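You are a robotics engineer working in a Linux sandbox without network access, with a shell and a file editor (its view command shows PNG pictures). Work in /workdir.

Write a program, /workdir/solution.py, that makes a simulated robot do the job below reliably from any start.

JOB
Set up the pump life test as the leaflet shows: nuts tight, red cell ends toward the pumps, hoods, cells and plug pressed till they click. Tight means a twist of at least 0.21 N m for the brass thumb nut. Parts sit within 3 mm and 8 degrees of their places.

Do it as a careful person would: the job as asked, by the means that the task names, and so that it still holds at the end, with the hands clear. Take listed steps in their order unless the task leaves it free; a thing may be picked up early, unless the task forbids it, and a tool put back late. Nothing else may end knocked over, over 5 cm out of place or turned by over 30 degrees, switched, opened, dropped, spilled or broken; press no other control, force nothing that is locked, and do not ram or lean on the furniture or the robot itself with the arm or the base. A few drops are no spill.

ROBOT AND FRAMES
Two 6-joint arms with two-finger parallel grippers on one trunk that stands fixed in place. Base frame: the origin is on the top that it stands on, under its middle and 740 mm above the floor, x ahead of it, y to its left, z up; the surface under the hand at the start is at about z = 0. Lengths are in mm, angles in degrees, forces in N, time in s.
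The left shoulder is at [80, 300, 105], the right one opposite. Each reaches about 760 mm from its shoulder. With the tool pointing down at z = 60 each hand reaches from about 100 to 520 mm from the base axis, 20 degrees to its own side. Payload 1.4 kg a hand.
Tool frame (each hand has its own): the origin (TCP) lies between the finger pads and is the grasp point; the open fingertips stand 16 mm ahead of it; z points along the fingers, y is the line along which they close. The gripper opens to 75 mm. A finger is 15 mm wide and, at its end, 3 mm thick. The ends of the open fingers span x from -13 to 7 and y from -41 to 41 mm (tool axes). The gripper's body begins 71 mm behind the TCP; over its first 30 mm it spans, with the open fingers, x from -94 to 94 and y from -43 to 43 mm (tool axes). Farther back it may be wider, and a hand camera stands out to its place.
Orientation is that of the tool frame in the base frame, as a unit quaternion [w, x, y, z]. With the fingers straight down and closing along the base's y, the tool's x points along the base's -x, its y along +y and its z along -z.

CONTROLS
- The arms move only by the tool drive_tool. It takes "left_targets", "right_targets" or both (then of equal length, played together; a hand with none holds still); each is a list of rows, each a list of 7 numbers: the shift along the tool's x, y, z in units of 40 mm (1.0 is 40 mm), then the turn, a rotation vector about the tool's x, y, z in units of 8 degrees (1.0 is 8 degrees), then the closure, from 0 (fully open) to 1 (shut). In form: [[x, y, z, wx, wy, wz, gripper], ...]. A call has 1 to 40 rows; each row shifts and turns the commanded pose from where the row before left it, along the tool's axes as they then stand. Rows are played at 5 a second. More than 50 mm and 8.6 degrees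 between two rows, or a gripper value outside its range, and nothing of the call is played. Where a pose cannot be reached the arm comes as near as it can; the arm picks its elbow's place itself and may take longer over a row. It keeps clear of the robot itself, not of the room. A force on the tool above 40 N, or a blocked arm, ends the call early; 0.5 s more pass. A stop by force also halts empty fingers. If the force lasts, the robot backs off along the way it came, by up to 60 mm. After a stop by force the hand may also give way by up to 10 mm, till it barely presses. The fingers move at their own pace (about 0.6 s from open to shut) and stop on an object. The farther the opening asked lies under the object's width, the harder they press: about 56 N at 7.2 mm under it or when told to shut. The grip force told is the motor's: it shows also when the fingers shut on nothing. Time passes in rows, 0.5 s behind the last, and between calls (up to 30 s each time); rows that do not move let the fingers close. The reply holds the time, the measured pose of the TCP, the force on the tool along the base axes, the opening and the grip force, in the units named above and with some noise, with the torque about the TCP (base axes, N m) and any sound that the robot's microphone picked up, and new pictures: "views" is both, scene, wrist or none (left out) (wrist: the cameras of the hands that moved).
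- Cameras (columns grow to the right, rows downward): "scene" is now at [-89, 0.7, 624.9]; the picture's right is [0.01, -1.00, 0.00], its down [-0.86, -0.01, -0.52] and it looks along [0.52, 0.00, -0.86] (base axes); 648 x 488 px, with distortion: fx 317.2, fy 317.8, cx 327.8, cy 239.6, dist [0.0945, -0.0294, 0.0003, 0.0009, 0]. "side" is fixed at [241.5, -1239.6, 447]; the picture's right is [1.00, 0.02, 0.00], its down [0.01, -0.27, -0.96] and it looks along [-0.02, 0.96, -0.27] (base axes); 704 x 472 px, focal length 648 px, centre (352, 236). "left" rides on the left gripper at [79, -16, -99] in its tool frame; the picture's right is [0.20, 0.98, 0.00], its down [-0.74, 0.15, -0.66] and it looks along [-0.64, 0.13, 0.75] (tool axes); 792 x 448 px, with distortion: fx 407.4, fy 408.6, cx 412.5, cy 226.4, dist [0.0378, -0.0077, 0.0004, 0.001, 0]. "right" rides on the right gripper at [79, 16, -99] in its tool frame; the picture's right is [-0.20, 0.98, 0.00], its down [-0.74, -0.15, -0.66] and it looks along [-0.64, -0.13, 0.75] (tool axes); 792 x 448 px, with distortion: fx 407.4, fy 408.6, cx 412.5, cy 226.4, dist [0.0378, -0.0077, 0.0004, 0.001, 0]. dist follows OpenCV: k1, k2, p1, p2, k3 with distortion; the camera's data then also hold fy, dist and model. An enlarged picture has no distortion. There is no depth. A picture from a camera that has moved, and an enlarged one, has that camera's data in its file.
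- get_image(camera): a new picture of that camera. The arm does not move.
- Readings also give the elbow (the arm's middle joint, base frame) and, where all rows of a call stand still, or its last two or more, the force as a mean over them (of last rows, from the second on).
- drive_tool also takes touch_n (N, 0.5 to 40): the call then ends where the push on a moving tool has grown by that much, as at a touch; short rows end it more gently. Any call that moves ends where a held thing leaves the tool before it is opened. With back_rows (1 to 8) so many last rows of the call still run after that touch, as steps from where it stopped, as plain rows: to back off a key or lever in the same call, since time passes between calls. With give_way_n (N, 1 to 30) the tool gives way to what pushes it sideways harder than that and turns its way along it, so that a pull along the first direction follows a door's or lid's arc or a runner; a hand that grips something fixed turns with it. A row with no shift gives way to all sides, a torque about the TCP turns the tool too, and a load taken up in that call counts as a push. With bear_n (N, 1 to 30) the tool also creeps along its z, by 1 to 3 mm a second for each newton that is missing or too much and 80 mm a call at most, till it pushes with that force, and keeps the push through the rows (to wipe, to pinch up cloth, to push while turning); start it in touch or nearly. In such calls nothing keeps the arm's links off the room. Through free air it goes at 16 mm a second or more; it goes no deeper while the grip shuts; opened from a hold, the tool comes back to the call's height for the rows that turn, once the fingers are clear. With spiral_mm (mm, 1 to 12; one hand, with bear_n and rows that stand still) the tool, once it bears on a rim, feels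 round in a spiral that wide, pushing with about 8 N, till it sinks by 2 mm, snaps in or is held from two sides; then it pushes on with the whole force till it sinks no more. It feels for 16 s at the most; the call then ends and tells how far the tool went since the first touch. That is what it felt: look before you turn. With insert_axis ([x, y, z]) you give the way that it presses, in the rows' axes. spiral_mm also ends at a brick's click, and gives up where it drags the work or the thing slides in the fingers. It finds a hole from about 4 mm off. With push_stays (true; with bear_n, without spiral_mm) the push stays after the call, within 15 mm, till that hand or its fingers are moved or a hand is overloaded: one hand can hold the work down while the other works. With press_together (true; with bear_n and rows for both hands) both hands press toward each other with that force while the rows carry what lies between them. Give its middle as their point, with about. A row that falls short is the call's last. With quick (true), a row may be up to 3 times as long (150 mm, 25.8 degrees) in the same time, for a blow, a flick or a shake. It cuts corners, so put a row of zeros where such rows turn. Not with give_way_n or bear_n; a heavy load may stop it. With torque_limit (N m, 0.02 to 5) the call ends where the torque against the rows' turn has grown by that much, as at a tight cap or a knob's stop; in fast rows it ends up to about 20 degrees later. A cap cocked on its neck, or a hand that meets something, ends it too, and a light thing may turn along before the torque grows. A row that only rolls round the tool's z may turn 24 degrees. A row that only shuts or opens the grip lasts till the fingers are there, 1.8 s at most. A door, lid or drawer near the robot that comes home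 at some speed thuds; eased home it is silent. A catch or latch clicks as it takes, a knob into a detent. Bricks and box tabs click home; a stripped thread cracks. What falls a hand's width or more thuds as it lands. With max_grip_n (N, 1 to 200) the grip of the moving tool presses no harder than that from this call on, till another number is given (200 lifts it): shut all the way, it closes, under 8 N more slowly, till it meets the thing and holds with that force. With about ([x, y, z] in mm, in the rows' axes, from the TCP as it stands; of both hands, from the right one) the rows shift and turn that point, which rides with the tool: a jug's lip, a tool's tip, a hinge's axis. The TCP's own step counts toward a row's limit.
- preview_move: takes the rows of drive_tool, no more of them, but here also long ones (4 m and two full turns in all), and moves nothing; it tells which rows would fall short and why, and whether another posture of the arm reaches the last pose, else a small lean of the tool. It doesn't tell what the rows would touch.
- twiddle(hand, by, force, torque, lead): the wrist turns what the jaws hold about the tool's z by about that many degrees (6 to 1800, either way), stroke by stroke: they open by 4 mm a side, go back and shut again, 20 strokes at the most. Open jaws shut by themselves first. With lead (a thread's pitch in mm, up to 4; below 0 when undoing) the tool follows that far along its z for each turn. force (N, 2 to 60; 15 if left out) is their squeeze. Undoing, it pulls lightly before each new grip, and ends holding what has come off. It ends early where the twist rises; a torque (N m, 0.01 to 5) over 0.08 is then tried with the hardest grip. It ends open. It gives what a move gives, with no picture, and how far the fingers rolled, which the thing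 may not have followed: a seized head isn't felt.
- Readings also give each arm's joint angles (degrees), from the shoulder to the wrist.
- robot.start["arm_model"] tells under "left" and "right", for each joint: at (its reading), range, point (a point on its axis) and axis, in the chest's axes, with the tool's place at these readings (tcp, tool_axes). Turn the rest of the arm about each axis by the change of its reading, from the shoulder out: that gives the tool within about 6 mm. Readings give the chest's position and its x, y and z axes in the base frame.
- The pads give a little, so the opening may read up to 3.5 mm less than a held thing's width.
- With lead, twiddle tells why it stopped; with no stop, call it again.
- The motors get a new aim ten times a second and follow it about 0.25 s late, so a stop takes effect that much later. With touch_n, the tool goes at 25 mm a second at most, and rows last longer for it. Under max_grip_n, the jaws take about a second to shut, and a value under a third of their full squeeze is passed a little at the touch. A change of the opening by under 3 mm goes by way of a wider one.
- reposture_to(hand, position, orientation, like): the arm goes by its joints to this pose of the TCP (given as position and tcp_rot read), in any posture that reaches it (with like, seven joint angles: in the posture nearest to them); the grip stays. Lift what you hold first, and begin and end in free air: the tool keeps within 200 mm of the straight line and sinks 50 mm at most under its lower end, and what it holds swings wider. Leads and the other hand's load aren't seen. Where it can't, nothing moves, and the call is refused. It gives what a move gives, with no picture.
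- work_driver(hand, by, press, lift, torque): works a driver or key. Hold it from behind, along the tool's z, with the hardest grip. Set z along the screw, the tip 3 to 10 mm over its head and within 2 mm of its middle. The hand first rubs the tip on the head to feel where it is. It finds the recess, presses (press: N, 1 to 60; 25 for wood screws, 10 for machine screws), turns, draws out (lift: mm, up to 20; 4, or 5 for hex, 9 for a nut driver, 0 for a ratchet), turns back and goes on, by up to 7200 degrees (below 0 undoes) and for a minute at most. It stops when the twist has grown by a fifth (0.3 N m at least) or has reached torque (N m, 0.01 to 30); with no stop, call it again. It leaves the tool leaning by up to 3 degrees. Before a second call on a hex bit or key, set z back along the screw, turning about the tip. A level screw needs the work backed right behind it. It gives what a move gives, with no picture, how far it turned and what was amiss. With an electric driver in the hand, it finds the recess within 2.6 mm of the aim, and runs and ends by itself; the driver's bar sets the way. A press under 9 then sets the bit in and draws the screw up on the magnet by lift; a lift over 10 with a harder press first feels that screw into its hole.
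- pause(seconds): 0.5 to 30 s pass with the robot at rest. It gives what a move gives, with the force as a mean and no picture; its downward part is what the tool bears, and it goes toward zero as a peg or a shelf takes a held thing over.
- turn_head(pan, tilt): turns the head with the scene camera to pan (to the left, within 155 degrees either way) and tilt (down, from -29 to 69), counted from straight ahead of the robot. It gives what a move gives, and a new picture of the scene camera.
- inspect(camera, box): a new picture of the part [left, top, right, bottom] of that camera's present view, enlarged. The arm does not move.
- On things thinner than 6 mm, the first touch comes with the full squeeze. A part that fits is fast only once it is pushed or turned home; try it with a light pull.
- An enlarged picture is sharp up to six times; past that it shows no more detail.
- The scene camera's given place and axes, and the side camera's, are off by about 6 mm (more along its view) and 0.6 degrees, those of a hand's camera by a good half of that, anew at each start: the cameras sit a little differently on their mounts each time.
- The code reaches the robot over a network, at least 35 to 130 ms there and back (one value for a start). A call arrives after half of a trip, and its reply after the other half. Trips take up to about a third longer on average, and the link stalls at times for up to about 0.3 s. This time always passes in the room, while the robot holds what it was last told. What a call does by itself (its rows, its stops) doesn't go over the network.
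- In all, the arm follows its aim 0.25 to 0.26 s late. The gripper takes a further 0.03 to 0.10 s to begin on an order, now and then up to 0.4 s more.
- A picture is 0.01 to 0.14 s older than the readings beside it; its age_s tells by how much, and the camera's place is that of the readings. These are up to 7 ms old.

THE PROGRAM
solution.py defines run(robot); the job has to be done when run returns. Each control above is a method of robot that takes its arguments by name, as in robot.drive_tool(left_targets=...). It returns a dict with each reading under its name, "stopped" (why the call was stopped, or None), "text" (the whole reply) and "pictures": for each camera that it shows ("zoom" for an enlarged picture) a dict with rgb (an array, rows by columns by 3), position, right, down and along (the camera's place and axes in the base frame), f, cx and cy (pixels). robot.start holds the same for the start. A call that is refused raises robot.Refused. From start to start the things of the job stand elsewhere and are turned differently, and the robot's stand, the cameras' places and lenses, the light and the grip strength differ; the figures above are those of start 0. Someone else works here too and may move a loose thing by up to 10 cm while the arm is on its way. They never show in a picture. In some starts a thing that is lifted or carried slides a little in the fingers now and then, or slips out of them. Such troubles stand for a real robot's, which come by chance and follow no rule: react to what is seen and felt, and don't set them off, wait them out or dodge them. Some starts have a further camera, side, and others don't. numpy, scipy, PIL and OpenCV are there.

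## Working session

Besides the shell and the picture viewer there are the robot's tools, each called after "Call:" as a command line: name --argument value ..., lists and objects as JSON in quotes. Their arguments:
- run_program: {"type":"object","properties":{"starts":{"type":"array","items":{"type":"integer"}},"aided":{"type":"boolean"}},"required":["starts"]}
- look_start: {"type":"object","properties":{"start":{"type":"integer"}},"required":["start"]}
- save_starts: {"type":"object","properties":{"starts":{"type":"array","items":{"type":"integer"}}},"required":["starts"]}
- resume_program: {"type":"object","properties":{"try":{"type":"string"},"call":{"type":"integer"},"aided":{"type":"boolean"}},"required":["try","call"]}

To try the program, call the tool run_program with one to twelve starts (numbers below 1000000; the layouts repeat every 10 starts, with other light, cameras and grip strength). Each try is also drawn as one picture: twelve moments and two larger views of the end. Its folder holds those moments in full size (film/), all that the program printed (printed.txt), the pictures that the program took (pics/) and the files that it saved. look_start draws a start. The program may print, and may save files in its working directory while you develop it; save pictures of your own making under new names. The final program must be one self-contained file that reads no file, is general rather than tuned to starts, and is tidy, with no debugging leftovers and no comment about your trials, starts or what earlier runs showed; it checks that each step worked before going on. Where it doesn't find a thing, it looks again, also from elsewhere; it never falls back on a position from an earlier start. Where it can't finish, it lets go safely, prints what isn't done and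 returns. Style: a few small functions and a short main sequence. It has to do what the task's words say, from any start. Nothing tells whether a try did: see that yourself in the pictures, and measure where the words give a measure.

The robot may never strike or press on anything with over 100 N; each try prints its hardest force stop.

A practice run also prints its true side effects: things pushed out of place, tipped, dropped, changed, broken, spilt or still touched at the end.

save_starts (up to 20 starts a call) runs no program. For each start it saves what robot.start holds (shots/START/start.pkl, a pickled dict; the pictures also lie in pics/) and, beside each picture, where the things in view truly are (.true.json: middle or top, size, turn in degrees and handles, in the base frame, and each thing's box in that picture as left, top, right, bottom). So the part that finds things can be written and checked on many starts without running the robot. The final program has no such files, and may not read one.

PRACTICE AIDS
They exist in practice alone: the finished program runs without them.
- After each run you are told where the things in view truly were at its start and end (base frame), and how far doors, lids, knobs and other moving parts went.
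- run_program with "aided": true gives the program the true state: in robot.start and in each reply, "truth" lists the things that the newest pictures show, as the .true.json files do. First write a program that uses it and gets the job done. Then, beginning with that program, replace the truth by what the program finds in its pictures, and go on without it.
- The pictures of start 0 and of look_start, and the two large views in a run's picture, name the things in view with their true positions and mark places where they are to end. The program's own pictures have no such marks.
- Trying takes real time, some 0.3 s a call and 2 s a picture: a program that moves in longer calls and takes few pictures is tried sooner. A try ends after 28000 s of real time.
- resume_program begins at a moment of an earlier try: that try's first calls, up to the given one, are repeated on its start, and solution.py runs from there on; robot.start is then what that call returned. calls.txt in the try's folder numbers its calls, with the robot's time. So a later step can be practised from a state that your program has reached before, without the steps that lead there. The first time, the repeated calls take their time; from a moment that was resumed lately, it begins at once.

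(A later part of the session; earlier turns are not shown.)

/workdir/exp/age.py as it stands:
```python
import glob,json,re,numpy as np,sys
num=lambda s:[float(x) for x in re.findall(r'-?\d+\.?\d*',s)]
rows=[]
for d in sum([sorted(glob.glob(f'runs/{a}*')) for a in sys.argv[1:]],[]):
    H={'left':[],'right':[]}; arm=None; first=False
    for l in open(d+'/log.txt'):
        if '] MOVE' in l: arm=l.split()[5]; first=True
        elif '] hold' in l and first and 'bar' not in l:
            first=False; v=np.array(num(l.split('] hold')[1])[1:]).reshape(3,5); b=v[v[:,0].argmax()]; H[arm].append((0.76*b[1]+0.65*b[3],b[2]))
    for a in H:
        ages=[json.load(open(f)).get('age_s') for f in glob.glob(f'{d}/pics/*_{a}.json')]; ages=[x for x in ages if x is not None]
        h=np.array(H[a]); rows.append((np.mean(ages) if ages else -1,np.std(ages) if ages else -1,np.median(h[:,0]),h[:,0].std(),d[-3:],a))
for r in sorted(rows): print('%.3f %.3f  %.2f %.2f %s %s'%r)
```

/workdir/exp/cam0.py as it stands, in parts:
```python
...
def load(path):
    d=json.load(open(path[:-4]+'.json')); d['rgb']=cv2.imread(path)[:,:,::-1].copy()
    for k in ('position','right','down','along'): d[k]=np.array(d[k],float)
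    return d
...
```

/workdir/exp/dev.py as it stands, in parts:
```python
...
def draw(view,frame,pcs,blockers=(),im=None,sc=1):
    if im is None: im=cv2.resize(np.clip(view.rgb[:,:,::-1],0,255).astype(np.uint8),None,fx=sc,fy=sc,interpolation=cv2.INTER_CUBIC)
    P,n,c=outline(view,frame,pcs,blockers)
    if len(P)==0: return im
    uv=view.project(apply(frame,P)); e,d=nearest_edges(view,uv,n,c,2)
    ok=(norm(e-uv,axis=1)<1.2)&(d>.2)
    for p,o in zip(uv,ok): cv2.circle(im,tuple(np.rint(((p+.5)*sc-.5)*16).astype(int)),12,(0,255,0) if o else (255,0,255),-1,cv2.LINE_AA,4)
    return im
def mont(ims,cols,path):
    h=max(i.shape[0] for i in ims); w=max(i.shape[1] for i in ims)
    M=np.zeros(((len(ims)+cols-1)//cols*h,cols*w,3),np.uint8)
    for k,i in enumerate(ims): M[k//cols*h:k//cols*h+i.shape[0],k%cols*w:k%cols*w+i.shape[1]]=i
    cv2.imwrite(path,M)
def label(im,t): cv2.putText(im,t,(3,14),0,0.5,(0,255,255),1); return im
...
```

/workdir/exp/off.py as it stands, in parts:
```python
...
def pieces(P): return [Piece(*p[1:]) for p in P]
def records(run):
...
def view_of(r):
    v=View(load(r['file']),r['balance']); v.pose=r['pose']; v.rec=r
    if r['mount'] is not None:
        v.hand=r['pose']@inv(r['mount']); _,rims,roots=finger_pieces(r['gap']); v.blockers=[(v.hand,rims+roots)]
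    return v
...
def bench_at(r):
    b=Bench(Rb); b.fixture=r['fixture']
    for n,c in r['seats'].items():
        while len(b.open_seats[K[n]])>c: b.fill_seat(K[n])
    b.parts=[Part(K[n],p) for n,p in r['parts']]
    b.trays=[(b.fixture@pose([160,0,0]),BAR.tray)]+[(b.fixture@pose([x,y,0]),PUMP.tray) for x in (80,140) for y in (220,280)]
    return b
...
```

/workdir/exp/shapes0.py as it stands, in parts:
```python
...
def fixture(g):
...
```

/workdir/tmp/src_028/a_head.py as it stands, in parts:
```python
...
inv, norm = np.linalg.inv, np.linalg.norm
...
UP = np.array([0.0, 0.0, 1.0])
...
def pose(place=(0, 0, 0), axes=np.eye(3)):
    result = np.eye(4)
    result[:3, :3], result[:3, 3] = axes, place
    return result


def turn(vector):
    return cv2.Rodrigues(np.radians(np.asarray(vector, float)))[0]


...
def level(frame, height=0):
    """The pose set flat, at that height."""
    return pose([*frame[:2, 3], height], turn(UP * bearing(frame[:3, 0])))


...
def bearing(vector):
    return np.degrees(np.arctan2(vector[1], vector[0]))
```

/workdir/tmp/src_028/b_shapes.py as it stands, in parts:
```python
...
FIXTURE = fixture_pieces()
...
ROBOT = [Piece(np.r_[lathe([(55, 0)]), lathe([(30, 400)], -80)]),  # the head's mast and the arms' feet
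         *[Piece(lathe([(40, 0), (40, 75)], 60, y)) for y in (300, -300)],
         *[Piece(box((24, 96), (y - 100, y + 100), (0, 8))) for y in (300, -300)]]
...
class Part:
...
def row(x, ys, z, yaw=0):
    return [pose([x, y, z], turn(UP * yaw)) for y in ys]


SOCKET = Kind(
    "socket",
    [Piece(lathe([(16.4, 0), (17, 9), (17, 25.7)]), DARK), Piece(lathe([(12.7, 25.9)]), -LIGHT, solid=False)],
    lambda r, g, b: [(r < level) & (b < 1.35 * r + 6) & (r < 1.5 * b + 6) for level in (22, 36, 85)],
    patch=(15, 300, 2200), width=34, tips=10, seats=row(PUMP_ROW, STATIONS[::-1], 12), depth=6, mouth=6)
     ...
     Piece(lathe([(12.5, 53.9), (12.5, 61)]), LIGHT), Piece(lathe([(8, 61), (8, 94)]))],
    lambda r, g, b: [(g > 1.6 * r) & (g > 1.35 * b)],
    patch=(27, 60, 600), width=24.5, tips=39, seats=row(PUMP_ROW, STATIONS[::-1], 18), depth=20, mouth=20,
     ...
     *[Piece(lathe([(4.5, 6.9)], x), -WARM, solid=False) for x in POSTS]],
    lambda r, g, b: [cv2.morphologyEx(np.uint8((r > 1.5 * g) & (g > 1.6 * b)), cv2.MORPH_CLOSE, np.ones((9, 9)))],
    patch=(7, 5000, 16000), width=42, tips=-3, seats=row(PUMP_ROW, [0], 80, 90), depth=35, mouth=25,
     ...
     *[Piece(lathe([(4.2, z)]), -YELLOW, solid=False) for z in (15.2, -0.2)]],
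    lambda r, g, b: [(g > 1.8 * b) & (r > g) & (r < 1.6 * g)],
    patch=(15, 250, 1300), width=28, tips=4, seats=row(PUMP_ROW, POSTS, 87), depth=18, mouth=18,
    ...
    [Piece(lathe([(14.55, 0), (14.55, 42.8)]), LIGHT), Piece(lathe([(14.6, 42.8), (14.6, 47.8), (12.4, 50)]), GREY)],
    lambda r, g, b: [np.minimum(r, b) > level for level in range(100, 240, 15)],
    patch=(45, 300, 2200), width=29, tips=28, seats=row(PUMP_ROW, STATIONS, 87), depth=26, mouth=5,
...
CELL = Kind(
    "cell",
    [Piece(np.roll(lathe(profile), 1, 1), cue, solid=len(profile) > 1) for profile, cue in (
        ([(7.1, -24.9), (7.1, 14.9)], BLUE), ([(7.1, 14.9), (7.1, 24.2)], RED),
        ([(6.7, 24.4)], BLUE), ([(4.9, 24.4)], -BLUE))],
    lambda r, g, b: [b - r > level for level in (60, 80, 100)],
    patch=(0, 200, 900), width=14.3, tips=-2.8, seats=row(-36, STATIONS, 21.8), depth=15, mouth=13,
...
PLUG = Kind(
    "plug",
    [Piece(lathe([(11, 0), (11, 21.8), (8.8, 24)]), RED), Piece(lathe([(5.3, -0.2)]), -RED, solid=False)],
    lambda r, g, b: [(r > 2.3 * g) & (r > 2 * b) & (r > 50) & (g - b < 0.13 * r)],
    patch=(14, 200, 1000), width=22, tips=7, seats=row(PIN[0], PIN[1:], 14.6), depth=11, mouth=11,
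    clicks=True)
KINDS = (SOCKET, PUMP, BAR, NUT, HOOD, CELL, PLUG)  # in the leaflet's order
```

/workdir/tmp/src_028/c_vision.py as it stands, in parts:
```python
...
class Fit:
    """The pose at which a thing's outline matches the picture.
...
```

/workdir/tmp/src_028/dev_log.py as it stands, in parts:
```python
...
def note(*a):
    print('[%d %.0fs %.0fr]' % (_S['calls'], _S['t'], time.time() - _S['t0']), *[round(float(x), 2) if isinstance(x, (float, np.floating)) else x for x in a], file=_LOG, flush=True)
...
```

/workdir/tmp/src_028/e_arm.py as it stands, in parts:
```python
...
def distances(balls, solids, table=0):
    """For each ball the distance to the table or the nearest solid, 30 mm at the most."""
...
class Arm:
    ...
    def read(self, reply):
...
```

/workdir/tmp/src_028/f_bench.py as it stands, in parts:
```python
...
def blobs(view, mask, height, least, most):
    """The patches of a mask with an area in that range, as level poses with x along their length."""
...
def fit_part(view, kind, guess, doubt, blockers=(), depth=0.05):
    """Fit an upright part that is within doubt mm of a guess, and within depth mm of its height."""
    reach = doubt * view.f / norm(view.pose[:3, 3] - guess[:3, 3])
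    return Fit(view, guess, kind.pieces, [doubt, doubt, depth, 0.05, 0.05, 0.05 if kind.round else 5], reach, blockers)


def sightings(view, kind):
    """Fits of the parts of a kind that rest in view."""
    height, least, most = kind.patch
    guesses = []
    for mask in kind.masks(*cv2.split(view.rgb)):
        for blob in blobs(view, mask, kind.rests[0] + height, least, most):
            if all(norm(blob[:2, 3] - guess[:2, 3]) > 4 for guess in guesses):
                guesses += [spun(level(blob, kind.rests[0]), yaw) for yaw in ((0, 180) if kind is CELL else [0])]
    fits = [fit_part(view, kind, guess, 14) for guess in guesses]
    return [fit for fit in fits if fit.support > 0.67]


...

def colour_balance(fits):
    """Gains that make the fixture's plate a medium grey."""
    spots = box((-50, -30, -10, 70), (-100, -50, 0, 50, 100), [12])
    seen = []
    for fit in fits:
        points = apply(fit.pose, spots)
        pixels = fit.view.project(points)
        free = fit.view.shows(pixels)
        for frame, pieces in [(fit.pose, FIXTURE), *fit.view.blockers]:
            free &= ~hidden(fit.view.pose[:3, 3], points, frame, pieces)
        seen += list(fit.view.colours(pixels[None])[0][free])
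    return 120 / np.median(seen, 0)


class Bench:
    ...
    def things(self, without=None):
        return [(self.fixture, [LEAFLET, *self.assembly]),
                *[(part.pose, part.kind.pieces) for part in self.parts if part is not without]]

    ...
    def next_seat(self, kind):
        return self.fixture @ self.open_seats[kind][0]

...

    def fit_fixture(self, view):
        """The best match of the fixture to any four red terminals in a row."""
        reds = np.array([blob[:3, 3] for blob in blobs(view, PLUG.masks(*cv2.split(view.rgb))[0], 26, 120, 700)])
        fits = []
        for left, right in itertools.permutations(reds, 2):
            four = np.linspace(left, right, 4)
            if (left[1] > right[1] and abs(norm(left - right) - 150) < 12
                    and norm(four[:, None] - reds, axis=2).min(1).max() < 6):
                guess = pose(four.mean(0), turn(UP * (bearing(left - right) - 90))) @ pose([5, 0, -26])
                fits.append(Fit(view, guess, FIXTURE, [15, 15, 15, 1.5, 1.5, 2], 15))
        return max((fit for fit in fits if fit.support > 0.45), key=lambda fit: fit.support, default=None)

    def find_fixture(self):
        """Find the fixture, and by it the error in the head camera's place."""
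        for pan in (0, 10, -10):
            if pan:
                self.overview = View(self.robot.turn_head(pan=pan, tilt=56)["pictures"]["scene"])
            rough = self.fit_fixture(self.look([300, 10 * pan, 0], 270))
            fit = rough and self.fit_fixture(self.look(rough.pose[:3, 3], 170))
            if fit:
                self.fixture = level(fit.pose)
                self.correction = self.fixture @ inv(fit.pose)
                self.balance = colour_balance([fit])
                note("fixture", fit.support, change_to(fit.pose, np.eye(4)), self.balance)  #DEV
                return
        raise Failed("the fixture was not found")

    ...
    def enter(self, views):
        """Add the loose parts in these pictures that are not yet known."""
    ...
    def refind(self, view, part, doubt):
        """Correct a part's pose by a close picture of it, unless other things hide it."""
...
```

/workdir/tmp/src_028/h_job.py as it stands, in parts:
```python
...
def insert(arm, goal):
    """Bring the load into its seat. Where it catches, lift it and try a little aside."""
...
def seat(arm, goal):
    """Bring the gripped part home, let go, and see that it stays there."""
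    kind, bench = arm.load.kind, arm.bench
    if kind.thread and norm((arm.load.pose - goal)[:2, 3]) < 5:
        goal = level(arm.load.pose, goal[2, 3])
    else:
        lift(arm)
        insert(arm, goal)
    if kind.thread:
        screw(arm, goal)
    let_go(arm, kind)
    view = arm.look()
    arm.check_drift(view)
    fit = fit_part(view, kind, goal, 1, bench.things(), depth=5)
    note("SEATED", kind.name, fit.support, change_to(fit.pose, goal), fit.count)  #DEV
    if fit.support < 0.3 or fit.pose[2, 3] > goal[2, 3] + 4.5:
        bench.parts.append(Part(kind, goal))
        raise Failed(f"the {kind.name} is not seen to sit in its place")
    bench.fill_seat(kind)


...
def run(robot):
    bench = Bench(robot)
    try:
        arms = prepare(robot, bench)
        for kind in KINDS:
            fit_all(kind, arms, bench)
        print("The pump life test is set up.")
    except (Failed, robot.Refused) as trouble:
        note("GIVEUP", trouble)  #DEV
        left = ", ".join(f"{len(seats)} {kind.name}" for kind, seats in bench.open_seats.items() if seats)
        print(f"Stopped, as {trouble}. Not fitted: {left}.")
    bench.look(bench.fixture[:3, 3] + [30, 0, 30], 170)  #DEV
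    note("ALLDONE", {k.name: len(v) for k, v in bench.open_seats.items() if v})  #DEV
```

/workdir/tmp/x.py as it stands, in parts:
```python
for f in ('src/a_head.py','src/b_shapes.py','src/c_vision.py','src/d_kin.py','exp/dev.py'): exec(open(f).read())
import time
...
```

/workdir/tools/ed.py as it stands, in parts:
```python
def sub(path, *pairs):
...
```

View /workdir/tmp/see.png

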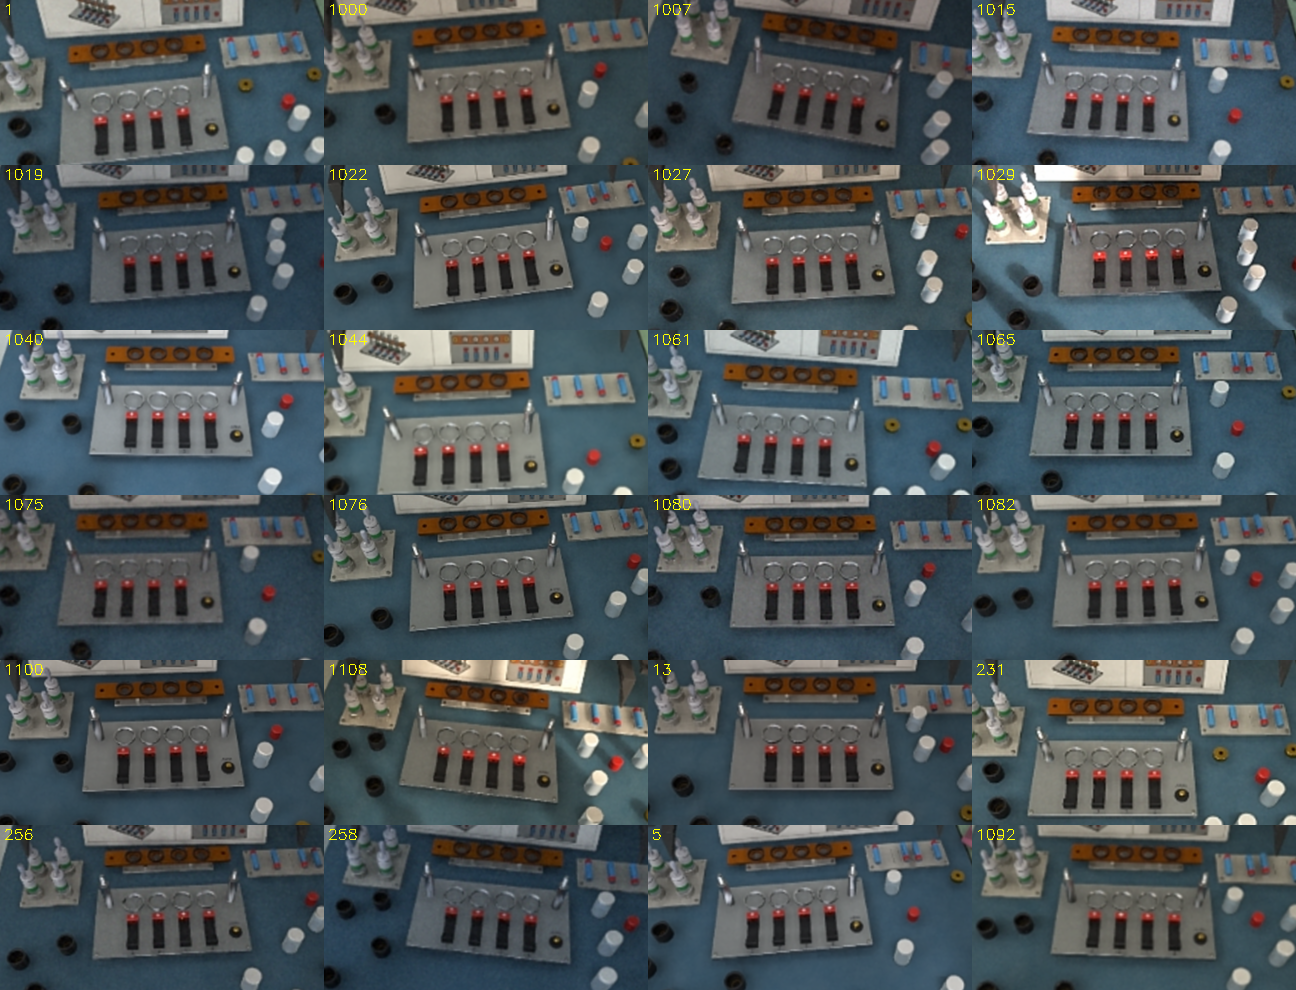

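```bash
cd /workdir && python3 - <<'E'
import sys
sys.path.insert(0,'tools'); from ed import sub
sub('b_shapes.py',
'lambda r, g, b: [(g > 1.6 * r) & (g > 1.35 * b)],',
'lambda r, g, b: [(g > (1 + lead) * r) & (g > (1 + 0.6 * lead) * b) for lead in (0.6, 0.3)],',
'lambda r, g, b: [cv2.morphologyEx(np.uint8((r > 1.5 * g) & (g > 1.6 * b)), cv2.MORPH_CLOSE, np.ones((9, 9)))],',
'''lambda r, g, b: [cv2.morphologyEx(np.uint8((r > ratio * g) & (g > ratio * b)), cv2.MORPH_CLOSE, np.ones((9, 9)))
                     for ratio in (1.55, 1.3)],''',
'lambda r, g, b: [(g > 1.8 * b) & (r > g) & (r < 1.6 * g)],',
'lambda r, g, b: [(g > ratio * b) & (r > g) & (r < 1.6 * g) for ratio in (1.8, 1.4)],',
'for level in range(100, 240, 15)]','for level in range(85, 240, 15)]',
'for level in (60, 80, 100)]','for level in (60, 80, 100, 40)]',
'lambda r, g, b: [(r > 2.3 * g) & (r > 2 * b) & (r > 50) & (g - b < 0.13 * r)],',
'''lambda r, g, b: [(r > ratio * np.maximum(g, 0.87 * b)) & (r > 50) & (g - b < 0.3 * r / ratio)
                     for ratio in (2.3, 1.8, 1.5)],''')
sub('f_bench.py',
('    def fit_fixture(self, view):','    def find_fixture(self):'),'',
'def colour_balance(fits):','''def fit_fixture(view):
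    """The best match of the fixture to any four red terminals in a row."""
    fits = []
    for mask in PLUG.masks(*cv2.split(view.rgb)):
        reds = np.array([blob[:3, 3] for blob in blobs(view, mask, 26, 120, 700)])
        for left, right in itertools.permutations(reds, 2):
            four = np.linspace(left, right, 4)
            if (left[1] > right[1] and abs(norm(left - right) - 150) < 12
                    and norm(four[:, None] - reds, axis=2).min(1).max() < 6):
                guess = pose(four.mean(0), turn(UP * (bearing(left - right) - 90))) @ pose([5, 0, -26])
                fits.append(Fit(view, guess, FIXTURE, [15, 15, 15, 1.5, 1.5, 2], 15))
    return max((fit for fit in fits if fit.support > 0.45), key=lambda fit: fit.support, default=None)


def colour_balance(fits):''')
E
cat tools/ed.py; grep -n "fit_fixture" src/f_bench.py; sed -n '/def look(self, middle/,/def refind/p' src/f_bench.py
```

```text
def sub(path, *pairs):
    path='/workdir/src/'+path; s=open(path).read()
    for a,b in zip(pairs[::2],pairs[1::2]):
        if isinstance(a,tuple):
            assert s.count(a[0])==1,(path,a[0],s.count(a[0])); i=s.index(a[0]); j=s.index(a[1],i+1) if a[1] else len(s); s=s[:i]+b+s[j:]
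        else:
            assert s.count(a)==1,(path,a,s.count(a)); s=s.replace(a,b)
    open(path,'w').write(s)
93:def fit_fixture(view):
176:            rough = self.fit_fixture(self.look([300, 10 * pan, 0], 270))
177:            fit = rough and self.fit_fixture(self.look(rough.pose[:3, 3], 170))
    def look(self, middle, radius):
        """An enlarged picture of the head camera round a point."""
        pixels = self.overview.project(apply(inv(self.correction), lathe([(radius, 0)]) + middle))
        low, high = np.maximum(pixels.min(0), 0), np.minimum(pixels.max(0), self.overview.size)
        reply = self.robot.inspect(camera="scene", box=[int(v) for v in (*low, *high)])
        view = View(reply["pictures"]["zoom"], self.balance)
        view.pose = self.correction @ view.stated
        note_view(view, self)  #DEV
        return view

    def find_fixture(self):
        """Find the fixture, and by it the error in the head camera's place."""
        for pan in (0, 10, -10):
            if pan:
                self.overview = View(self.robot.turn_head(pan=pan, tilt=56)["pictures"]["scene"])
            rough = self.fit_fixture(self.look([300, 10 * pan, 0], 270))
            fit = rough and self.fit_fixture(self.look(rough.pose[:3, 3], 170))
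            if fit:
                self.fixture = level(fit.pose)
                self.correction = self.fixture @ inv(fit.pose)
                self.balance = colour_balance([fit])
                note("fixture", fit.support, change_to(fit.pose, np.eye(4)), self.balance)  #DEV
                return
        raise Failed("the fixture was not found")

    def survey(self):
        """Find the upright loose parts anew. Gives the pictures."""
        views = [self.look(middle, 260) for middle in ([400, 0, 0], [290, 200, 0], [290, -200, 0])]
        self.parts = []
        self.enter(views)
        return views

    def note_layout(self):
        """Remember where the parts stand, and the trays under them, which are square to the fixture."""
        self.first_places = [part.pose[:3, 3] for part in self.parts]
        self.trays = [(pose(level(part.pose)[:3, 3], self.fixture[:3, :3]), part.kind.tray)
                      for part in self.parts if part.kind.tray]

    def enter(self, views):
        """Add the loose parts in these pictures that are not yet known."""
        for kind in KINDS:
            fits = [fit for view in views if self.open_seats[kind] for fit in sightings(view, kind)]
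            for fit in sorted(fits, key=lambda fit: -fit.count * fit.support):
                middle = np.r_[fit.pose[:2, 3], 0, 0] + [[0, 0, 6, 0], [0, 0, fit.pose[2, 3] + 3, 0]]
                if distances(middle, [(pose(), ROBOT), *self.things()], -50).min() > 4:
                    self.parts.append(Part(kind, level(fit.pose, kind.rests[0])))
        note("parts", [(p.kind.name, *p.pose[:2, 3].round().astype(int).tolist()) for p in self.parts])  #DEV

    def refind(self, view, part, doubt):
```

```bash
cd /workdir && grep -n "\.enter(\|sightings(" src/*.py && python3 - <<'E'
import sys
sys.path.insert(0,'tools'); from ed import sub
sub('f_bench.py','rough = self.fit_fixture(','rough = fit_fixture(','rough and self.fit_fixture(','rough and fit_fixture(',
('        self.parts = []\n        self.enter(views)','    def note_layout'),'''        seen = [(kind, fit) for kind in KINDS if self.open_seats[kind]
                for view in views for fit in sightings(view, kind)]
        self.parts = []
        for kind, fit in sorted(seen, key=lambda pair: -pair[1].merit):
            middle = np.r_[fit.pose[:2, 3], 0, 0] + [[0, 0, 6, 0], [0, 0, fit.pose[2, 3] + 3, 0]]
            if distances(middle, [(pose(), ROBOT), *self.things()], -50).min() > 4:
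                self.parts.append(Part(kind, level(fit.pose, kind.rests[0])))
        note("parts", [(p.kind.name, *p.pose[:2, 3].round().astype(int).tolist()) for p in self.parts])  #DEV
        return views

''',
('    def enter(self, views):','    def refind('),'')
E
sed -i 's/return \[fit for fit in fits if fit.support > 0.67\]/return [fit for fit in fits if fit.support > 0.50]/' src/f_bench.py
export OMP_NUM_THREADS=1; python3 exp/light.py runs tmp/l_runs1.pkl && python3 exp/light2.py tmp/l_runs1.pkl; python3 exp/light.py shots tmp/l_shots1.pkl && python3 exp/light2.py tmp/l_shots1.pkl
sed -i 's/return \[fit for fit in fits if fit.support > 0.50\]/return [fit for fit in fits if fit.support > 0.67]/' src/f_bench.py
```

```text
src/f_bench.py:21:def sightings(view, kind):
src/f_bench.py:33:def stray_sightings(view, kind, solids, known):
src/f_bench.py:190:        self.enter(views)
src/f_bench.py:202:            fits = [fit for view in views if self.open_seats[kind] for fit in sightings(view, kind)]
src/h_job.py:323:        for fit in stray_sightings(view, kind, bench.trays + bench.things(), bench.known(kind)):
47 starts; no fixture: [] time 2.4
socket 188 [0.69 0.71 0.82 0.98] miss 0  | false 19 240(164,-72 0.58) 240(163,27 0.55) 240(164,-24 0.53) 240(163,77 0.51) 250(163,27 0.54) 250(163,77 0.53) 260(161,79 0.54) 241(163,-25 0.48) 251(97,215 0.52) 242(163,75 0.52) 252(163,75 0.53) 262(163,75 0.52) 262(163,25 0.50) 262(163,-25 0.51) 225(163,75 0.53) 255(163,75 0.52) 256(163,75 0.55) 267(163
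pump 188 [0.79 0.81 0.83 0.89] miss 0  | false 0 
bar 47 [0.88 0.88 0.89 0.89] miss 0  | false 0 
nut 94 [0.7  0.8  0.87 0.95] miss 0  | false 0 
hood 188 [0.8  0.84 0.87 0.95] miss 0  | false 16 240(98,289 0.48) 231(154,229 0.58) 241(158,231 0.70) 251(158,231 0.68) 243(160,291 0.62) 224(153,229 0.66) 225(159,231 0.55) 235(159,231 0.52) 245(160,231 0.64) 255(159,231 0.59) 236(159,291 0.62) 256(159,291 0.61) 257(159,292 0.61) 228(155,290 0.59) 258(159,291 0.50) 268(160,291 0.70)
cell 188 [0.69 0.69 0.7  0.86] miss 0  | false 4 233(-295,-339 0.61) 224(-245,-378 0.57) 227(-295,-345 0.58) 258(-295,338 0.63)
plug 47 [1. 1. 1. 1.] miss 0  | false 0 
158 starts; no fixture: ['1075'] time 2.2
socket 602 [0.56 0.62 0.68 0.84] miss 5 1034 254 1084 1048 1029 | false 4 1050(124,-618 0.51) 1111(84,283 0.56) 1067(204,432 0.57) 1107(202,438 0.56)
pump 611 [0.52 0.53 0.57 0.69] miss 17 1000 1111 211 1092 1072 1092 1044 1006 256 1006 1056 1107 1028 1048 258 258 9 | false 0 
bar 157 [0.57 0.59 0.62 0.72] miss 0  | false 0 
nut 87 [0.47 0.48 0.49 0.57] miss 65 1000 1020 1040 1050 1070 1110 1000 1020 1030 1040 1050 1110 1012 1032 1042 1072 1082 1102 2 1003 1023 1033 1073 1093 1113 3 1014 1034 1044 1094 1104 14 254 1006 1056 1066 1096 1106 1116 6 1007 1077 1087 17 257 7 1077 1087 17 257 7 1008 1018 1038 1048 1068 1088 258 1019 1039 1069 1089 1099 259 9 | false 0 
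hood 626 [0.68 0.71 0.78 0.9 ] miss 2 1029 1039 | false 31 0(155,289 0.52) 1081(159,293 0.55) 201(158,232 0.47) 231(156,231 0.53) 1002(158,291 0.64) 1032(160,293 0.63) 1112(154,289 0.60) 12(155,291 0.54) 1003(157,291 0.56) 1083(161,292 0.55) 1103(156,290 0.56) 253(156,290 0.61) 3(155,290 0.53) 1064(154,229 0.52) 15(159,231 0.56) 255(97,232 0.52) 5(113,241 0
cell 142 [0.42 0.45 0.49 0.57] miss 82 1000 1010 1030 1060 1070 1090 1110 1000 1030 1050 1060 1070 1110 1 1001 101 1061 201 231 251 1 101 1051 1061 1111 201 211 221 231 1012 1022 1082 1092 12 2 252 1022 1032 1042 1082 1092 2 1003 1073 1083 1093 253 3 1014 1044 1084 1114 1014 1044 1104 1055 1065 1085 1115 255 5 1006 1046 1056 1066 1086 25 | false 10 1081(161,-239 0.50) 1022(-294,-357 0.84) 1013(-260,-394 0.56) 1063(-294,-352 0.83) 1093(-294,-359 0.74) 1114(-245,-368 0.51) 1016(-295,-358 0.75) 1076(-295,-358 0.56) 18(-260,-396 0.53) 8(-294,339 0.49)
plug 157 [0.62 0.66 0.72 0.91] miss 0  | false 0 
```

```bash
cd /workdir && python3 - <<'E'
import sys
sys.path.insert(0,'tools'); from ed import sub
sub('b_shapes.py','for level in (60, 80, 100, 40)]','for level in (60, 80, 100)]')
sub('f_bench.py','return [fit for fit in fits if fit.support > 0.67]','return [fit for fit in fits if fit.support > (0.62 if kind is CELL else 0.67)]')
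E
export OMP_NUM_THREADS=1; python3 exp/light.py runs tmp/l_runs1.pkl && python3 exp/light2.py tmp/l_runs1.pkl
cat > exp/extreme.py <<'E'
import glob,cv2,numpy as np,json,pickle
from scipy.spatial.transform import Rotation
np.set_printoptions(precision=2,suppress=True,linewidth=200)
R=pickle.load(open('tmp/l_shots1.pkl','rb'))
rows={}
for d in sorted(glob.glob('shots/1[01]??')):
    s=int(d[6:]); f={}
    for c in ('scene','left','right'):
        im=cv2.imread(f'{d}/pics/000_{c}.png').astype(np.float32); im=im[80:400,120:520] if c=='scene' else im
        g=im.mean(2); f[c+' bright']=np.median(g); f[c+' cast']=np.log(im[...,2].mean()/im[...,0].mean()); f[c+' sat']=(im.min(2)>245).mean()
        f[c+' noise']=np.median(abs(g-cv2.GaussianBlur(g,(0,0),1)))
        a=np.hypot(*np.gradient(g)); b=np.hypot(*np.gradient(cv2.GaussianBlur(g,(0,0),2))); f[c+' sharp']=np.percentile(a,99.5)/np.percentile(b,99.5)
    if R[d]: f['yaw']=np.degrees(np.arctan2(R[d]['fix'][1,0],R[d]['fix'][0,0])); f['gain']=R[d]['bal'].mean()
    rows[s]=f
for k in rows[1001]:
    v=sorted((f[k],s) for s,f in rows.items() if k in f)
    print('%-13s'%k,' '.join('%d:%.2f'%(s,x) for x,s in v[:3]),'| med %.2f |'%v[len(v)//2][0],' '.join('%d:%.2f'%(s,x) for x,s in v[-3:]))
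E
python3 exp/extreme.py; python3 tools/stats.py 028 | tail -40; python3 exp/age.py 028 | tail -14
```

```text
47 starts; no fixture: [] time 2.1
socket 188 [0.69 0.71 0.82 0.98] miss 0  | false 0 
pump 188 [0.79 0.81 0.83 0.89] miss 0  | false 0 
bar 47 [0.88 0.88 0.89 0.89] miss 0  | false 0 
nut 94 [0.7  0.8  0.87 0.95] miss 0  | false 0 
hood 188 [0.8  0.84 0.87 0.95] miss 0  | false 2 241(158,231 0.70) 268(160,291 0.70)
cell 188 [0.69 0.69 0.7  0.86] miss 0  | false 0 
plug 47 [1. 1. 1. 1.] miss 0  | false 0 
scene bright  1032:61.00 1023:66.00 1097:66.33 | med 85.00 | 1102:111.00 1054:111.67 1044:112.33
scene cast    1009:-0.28 1055:-0.26 1070:-0.23 | med -0.10 | 1108:0.08 1046:0.10 1036:0.13
scene sat     1000:0.00 1003:0.00 1005:0.00 | med 0.00 | 1054:0.03 1071:0.04 1029:0.05
scene noise   1018:0.57 1011:0.58 1077:0.61 | med 0.97 | 1078:1.71 1013:1.73 1046:1.83
scene sharp   1043:2.28 1081:2.28 1007:2.28 | med 2.80 | 1109:3.33 1067:3.37 1098:3.55
left bright   1072:56.00 1011:58.67 1019:62.00 | med 77.67 | 1029:103.33 1042:105.33 1095:113.67
left cast     1065:-0.22 1112:-0.19 1009:-0.17 | med -0.03 | 1028:0.19 1089:0.19 1104:0.24
left sat      1000:0.00 1001:0.00 1002:0.00 | med 0.00 | 1023:0.02 1095:0.06 1081:0.06
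left noise    1032:0.38 1108:0.39 1045:0.40 | med 0.77 | 1002:1.30 1077:1.32 1067:1.34
left sharp    1114:1.73 1029:1.83 1055:1.84 | med 2.41 | 1090:3.19 1092:3.25 1036:3.29
right bright  1067:63.33 1034:66.67 1104:68.33 | med 84.33 | 1064:115.33 1085:117.33 1091:119.00
right cast    1009:-0.23 1074:-0.18 1066:-0.18 | med -0.01 | 1013:0.20 1081:0.20 1099:0.34
right sat     1000:0.00 1002:0.00 1003:0.00 | med 0.00 | 1071:0.01 1077:0.01 1017:0.02
right noise   1078:0.38 1019:0.40 1081:0.40 | med 0.75 | 1076:1.32 1086:1.37 1017:1.38
right sharp   1000:1.69 1087:1.69 1066:1.73 | med 2.22 | 1113:2.82 1115:2.86 1007:2.86
yaw           1073:-0.88 1105:-0.86 1024:-0.80 | med -0.02 | 1068:0.70 1084:0.72 1072:0.96
gain          1064:0.81 1040:0.85 1102:0.85 | med 1.13 | 1028:1.53 1032:1.54 1115:1.61
socket n 40 dips by attempt [40] press fails 0 force {5: 41} gap [32.1 32.8 33.2] refind [0.01 0.06 0.55 0.59 0.62 0.63]
    seated support [0.35 0.44 0.52] xy max [1.13 1.74] z [-1.29 -0.17  2.61] pressed z [-1.84 -0.14  1.2 ]
pump n 40 dips by attempt [40] press fails 0 force {5: 40} gap [23.   23.55 23.8 ] refind [0.71 0.78 0.79 0.81 0.82 0.82]
    seated support [0.76 0.82 0.85] xy max [2.12 1.47] z [-1.34  0.41  2.66] pressed z [-1.24 -0.38  0.85]
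bar n 10 dips by attempt [10  2] press fails 0 force {5: 10} gap [41.3 41.6 41.8] refind [0.92 0.94 0.94 0.94 0.95 0.95]
    seated support [0.88 0.91 0.93] xy max [0.54 2.13] z [1.18 1.56 1.88] pressed z [0.02 0.56 1.24]
nut n 20 dips by attempt [20] press fails 0 force {5: 33} gap [26.4 26.8 27.1] refind [0.74 0.74 0.74 0.76 0.77 0.77]
    seated support [0.58 0.6  0.67] xy max [1.17 0.76] z [-1.47 -0.58  0.8 ] pressed z [-2.42 -0.96  0.95]
hood n 40 dips by attempt [40] press fails 0 force {5: 40} gap [27.5 27.9 28.5] refind [0.65 0.67 0.68 0.73 0.73 0.78]
    seated support [0.59 0.62 0.76] xy max [0.68 0.63] z [-0.57 -0.12  0.87] pressed z [-2.15 -1.56 -0.67]
cell n 40 dips by attempt [40] press fails 0 force {13: 39, 5: 20, 9: 1} gap [12.9 13.2 18.4] refind [0.66 0.7  0.7  0.71 0.72 0.73]
    seated support [0.73 0.74 0.78] xy max [0.69 0.14] z [0.19 0.56 0.88] pressed z [-1.47 -0.51  0.44]
plug n 10 dips by attempt [10] press fails 0 force {13: 10} gap [20.7 20.9 21.1] refind [0.98 1.   1.   1.   1.   1.  ]
    seated support [0.97 0.98 1.  ] xy max [0.26 0.37] z [0.09 0.49 0.61] pressed z [-0.64 -0.28  0.16]Traceback (most recent call last):
  File "/workdir/exp/age.py", line 12, in <module>
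    h=np.array(H[a]); rows.append((np.mean(ages) if ages else -1,np.std(ages) if ages else -1,np.median(h[:,0]),h[:,0].std(),d[-3:],a))
                                                                                                        ~^^^^^
IndexError: too many indices for array: array is 1-dimensional, but 2 were indexed
```

```bash
cd /workdir && grep -n "seated" src/h_job.py; grep -h "seated" runs/028_start260/log.txt | head -3; cat > exp/sock1.py <<'E'
exec(open('/workdir/exp/off.py').read())
import re
rows=[]
for run in sorted(glob.glob('runs/028_*')+glob.glob('runs/022_*')+glob.glob('runs/019_*')):
    try: rs=records(run)
    except Exception: continue
    calls=[int(l[1:].split()[0]) for l in open(run+'/log.txt') if 'seated' in l and 'socket' in l]
    for r in rs:
        if r['call'] in calls and r['name']!='zoom':
            v=view_of(r); b=bench_at(r); goal=b.next_seat(SOCKET); f=fit_part(v,SOCKET,goal,1,b.things(),depth=5)
            o=Fit(v,goal,SOCKET.pieces[:1],[1,1,5,.05,.05,.05],3,b.things())
            e=e2=np.nan
            if len(b.open_seats[SOCKET])>1:
                g2=b.fixture@b.open_seats[SOCKET][1]; bl=b.things()+[(goal,SOCKET.pieces)]
                e=fit_part(v,SOCKET,g2,1,bl,depth=5).support; e2=Fit(v,g2,SOCKET.pieces[:1],[1,1,5,.05,.05,.05],3,bl).support
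            rows.append((f.support,o.support,e,e2,draw(v,f.pose,SOCKET.pieces,b.things())[100:400,220:620],run[-3:]))
A=np.array([r[:4] for r in rows]); print(len(A)); print(np.nanpercentile(A,[0,5,50,95,100],axis=0).T)
rows.sort(key=lambda r:r[0]); mont([label(r[4].copy(),'%s %.2f'%(r[5],r[0])) for r in rows[:4]+rows[-2:]],3,'tmp/see.png')
E
python3 exp/sock1.py
```

```text
0
nan
numpy/lib/_nanfunctions_impl.py:1616: RuntimeWarning: Mean of empty slice
  return np.nanmean(a, axis, out=out, keepdims=keepdims)
Traceback (most recent call last):
  File "/workdir/exp/sock1.py", line 18, in <module>
    rows.sort(key=lambda r:r[0]); mont([label(r[4].copy(),'%s %.2f'%(r[5],r[0])) for r in rows[:4]+rows[-2:]],3,'tmp/see.png')
                                  ~~~~^^^^^^^^^^^^^^^^^^^^^^^^^^^^^^^^^^^^^^^^^^^^^^^^^^^^^^^^^^^^^^^^^^^^^^^^^^^^^^^^^^^^^^^^
  File "<string>", line 14, in mont
ValueError: max() iterable argument is empty
```

View /workdir/tmp/see.png

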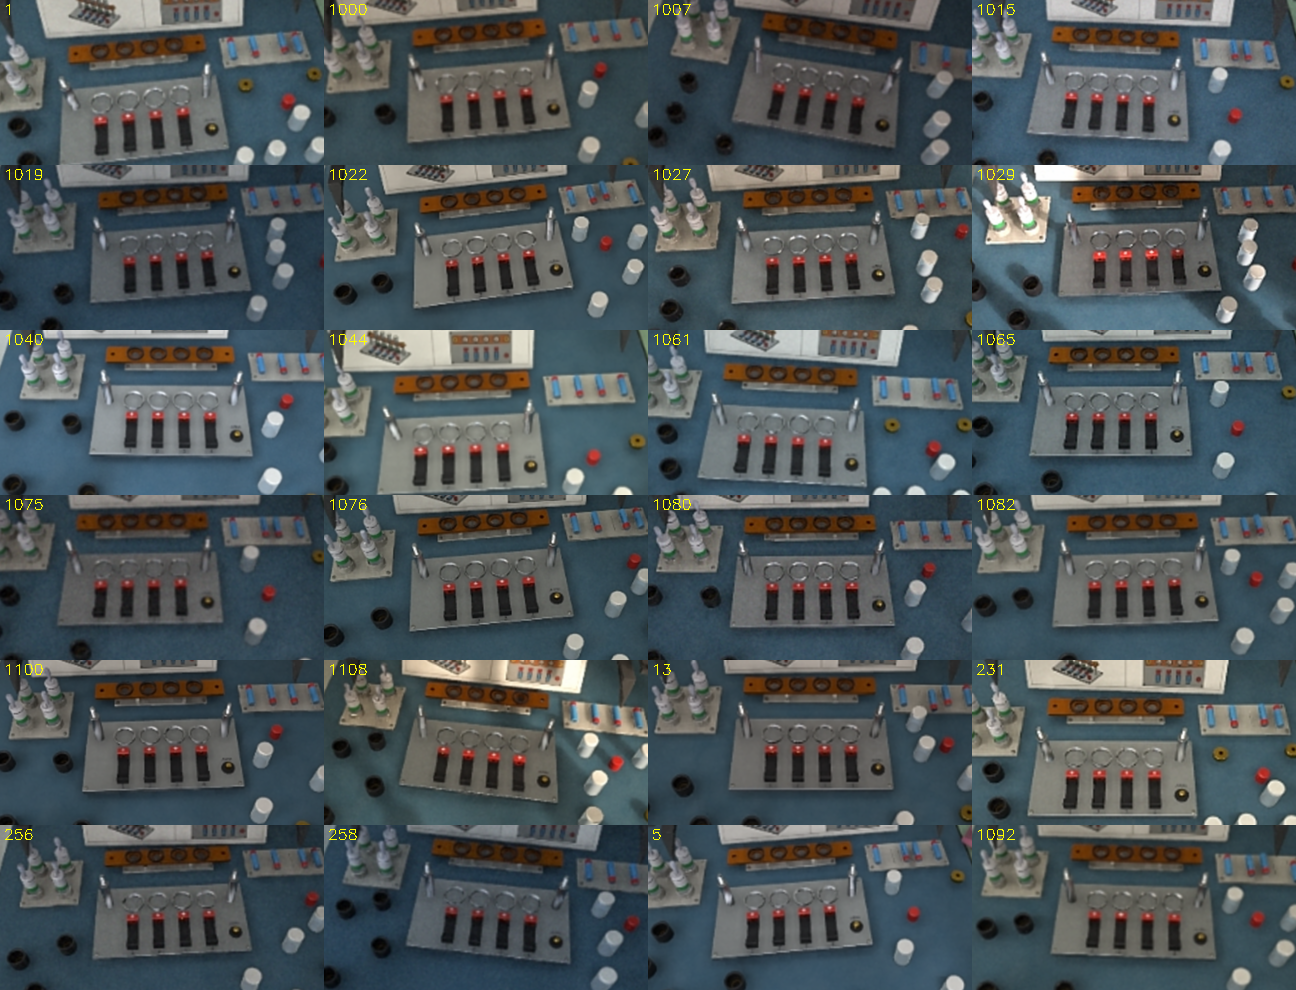

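```bash
cd /workdir && grep -n -i "note(" src/h_job.py | cut -c1-150; sed -i "s/if 'seated' in l and/if 'SEATED' in l.upper() and/" exp/sock1.py; python3 exp/sock1.py
```

```text
19:        note("gripped", part.kind.name, arm.gap, arm.squeeze, change_to(arm.hand, hand))  #DEV
64:        note("line up", miss)  #DEV
86:    note("PRESSED", arm.load.kind.name, home, force, change_to(arm.hand @ arm.hold, goal))  #DEV
103:        note("DIP", kind.name, attempt, sunk, change_to(arm.hand @ arm.hold, goal))  #DEV
183:        note("tighten", angle, arm.torque, arm.gap)  #DEV
195:        note("stroke", stroke, len(yaws[now:]), met, change_to(arm.hand, goal)[:3], arm.torque, arm.force, arm.gap)  #DEV
218:    note("SEATED", kind.name, fit.support, change_to(fit.pose, goal), fit.count)  #DEV
278:            note("FAILED withdraw", trouble)  #DEV
306:    note("EXAMINED", kind.name, len(views), frame is not None, kind.middle(part.pose), part.pose[:3, 2], part.stray)  #DEV
314:    note("IN SEAT", frame is not None and change_to(frame, goal))  #DEV
326:                note("stray", fit.support, fit.count, middle, fit.pose[:3, 2])  #DEV
353:            note("MOVE", kind.name, move.arm.name, move.final, move.cost, move.part.pose[:3, 3], move.goal[:3, 3], "lean", np.degrees(np.arcsin(-m
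356:            note("FAILED", trouble, [f.name for f in traceback.extract_tb(trouble.__traceback__)])  #DEV
391:        note("GIVEUP", trouble)  #DEV
395:    note("ALLDONE", {k.name: len(v) for k, v in bench.open_seats.items() if v})  #DEV
120
[[0.35 0.44 0.53 0.65 0.71]
 [0.46 0.5  0.64 0.78 0.82]
 [0.03 0.04 0.09 0.16 0.17]
 [0.04 0.05 0.13 0.23 0.24]]
```

View /workdir/tmp/see.png

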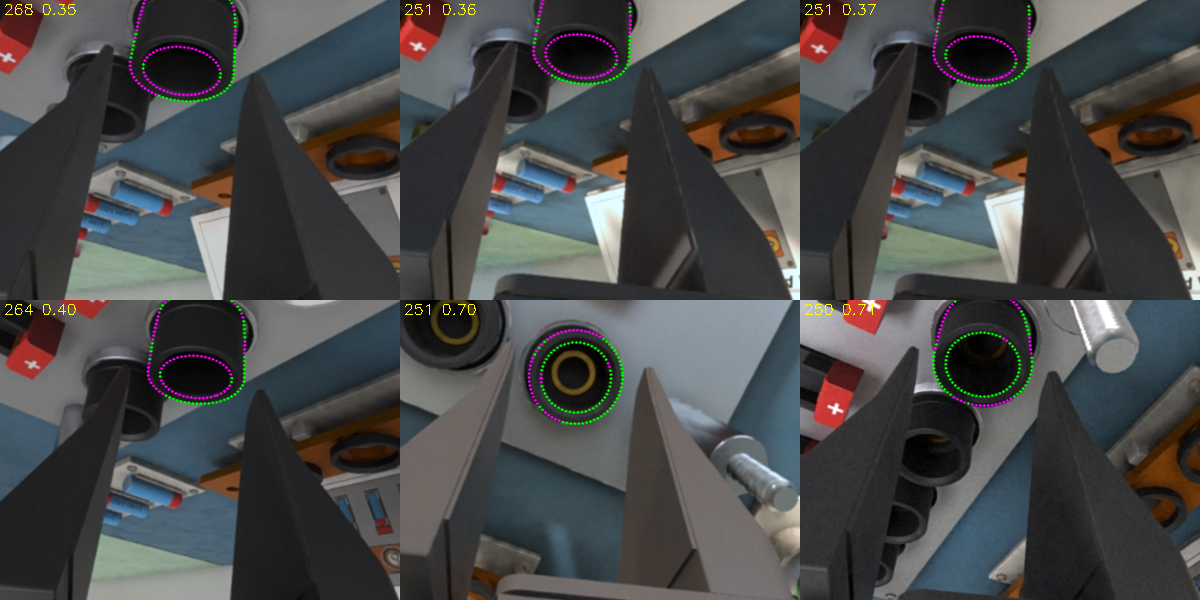

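```bash
cd /workdir && python3 - <<'E'
import sys
sys.path.insert(0,'tools'); from ed import sub
sub('h_job.py','if fit.support < 0.3 or','if fit.support < 0.24 or')
E
sed -i 's/^    bench.look(bench.fixture\[:3, 3\] + \[30, 0, 30\], 170)  #DEV/    if bench.fixture is not None: bench.look(bench.fixture[:3, 3] + [30, 0, 30], 170)  #DEV/' src/h_job.py; python3 tools/build.py
```

```text
1844 lines
```

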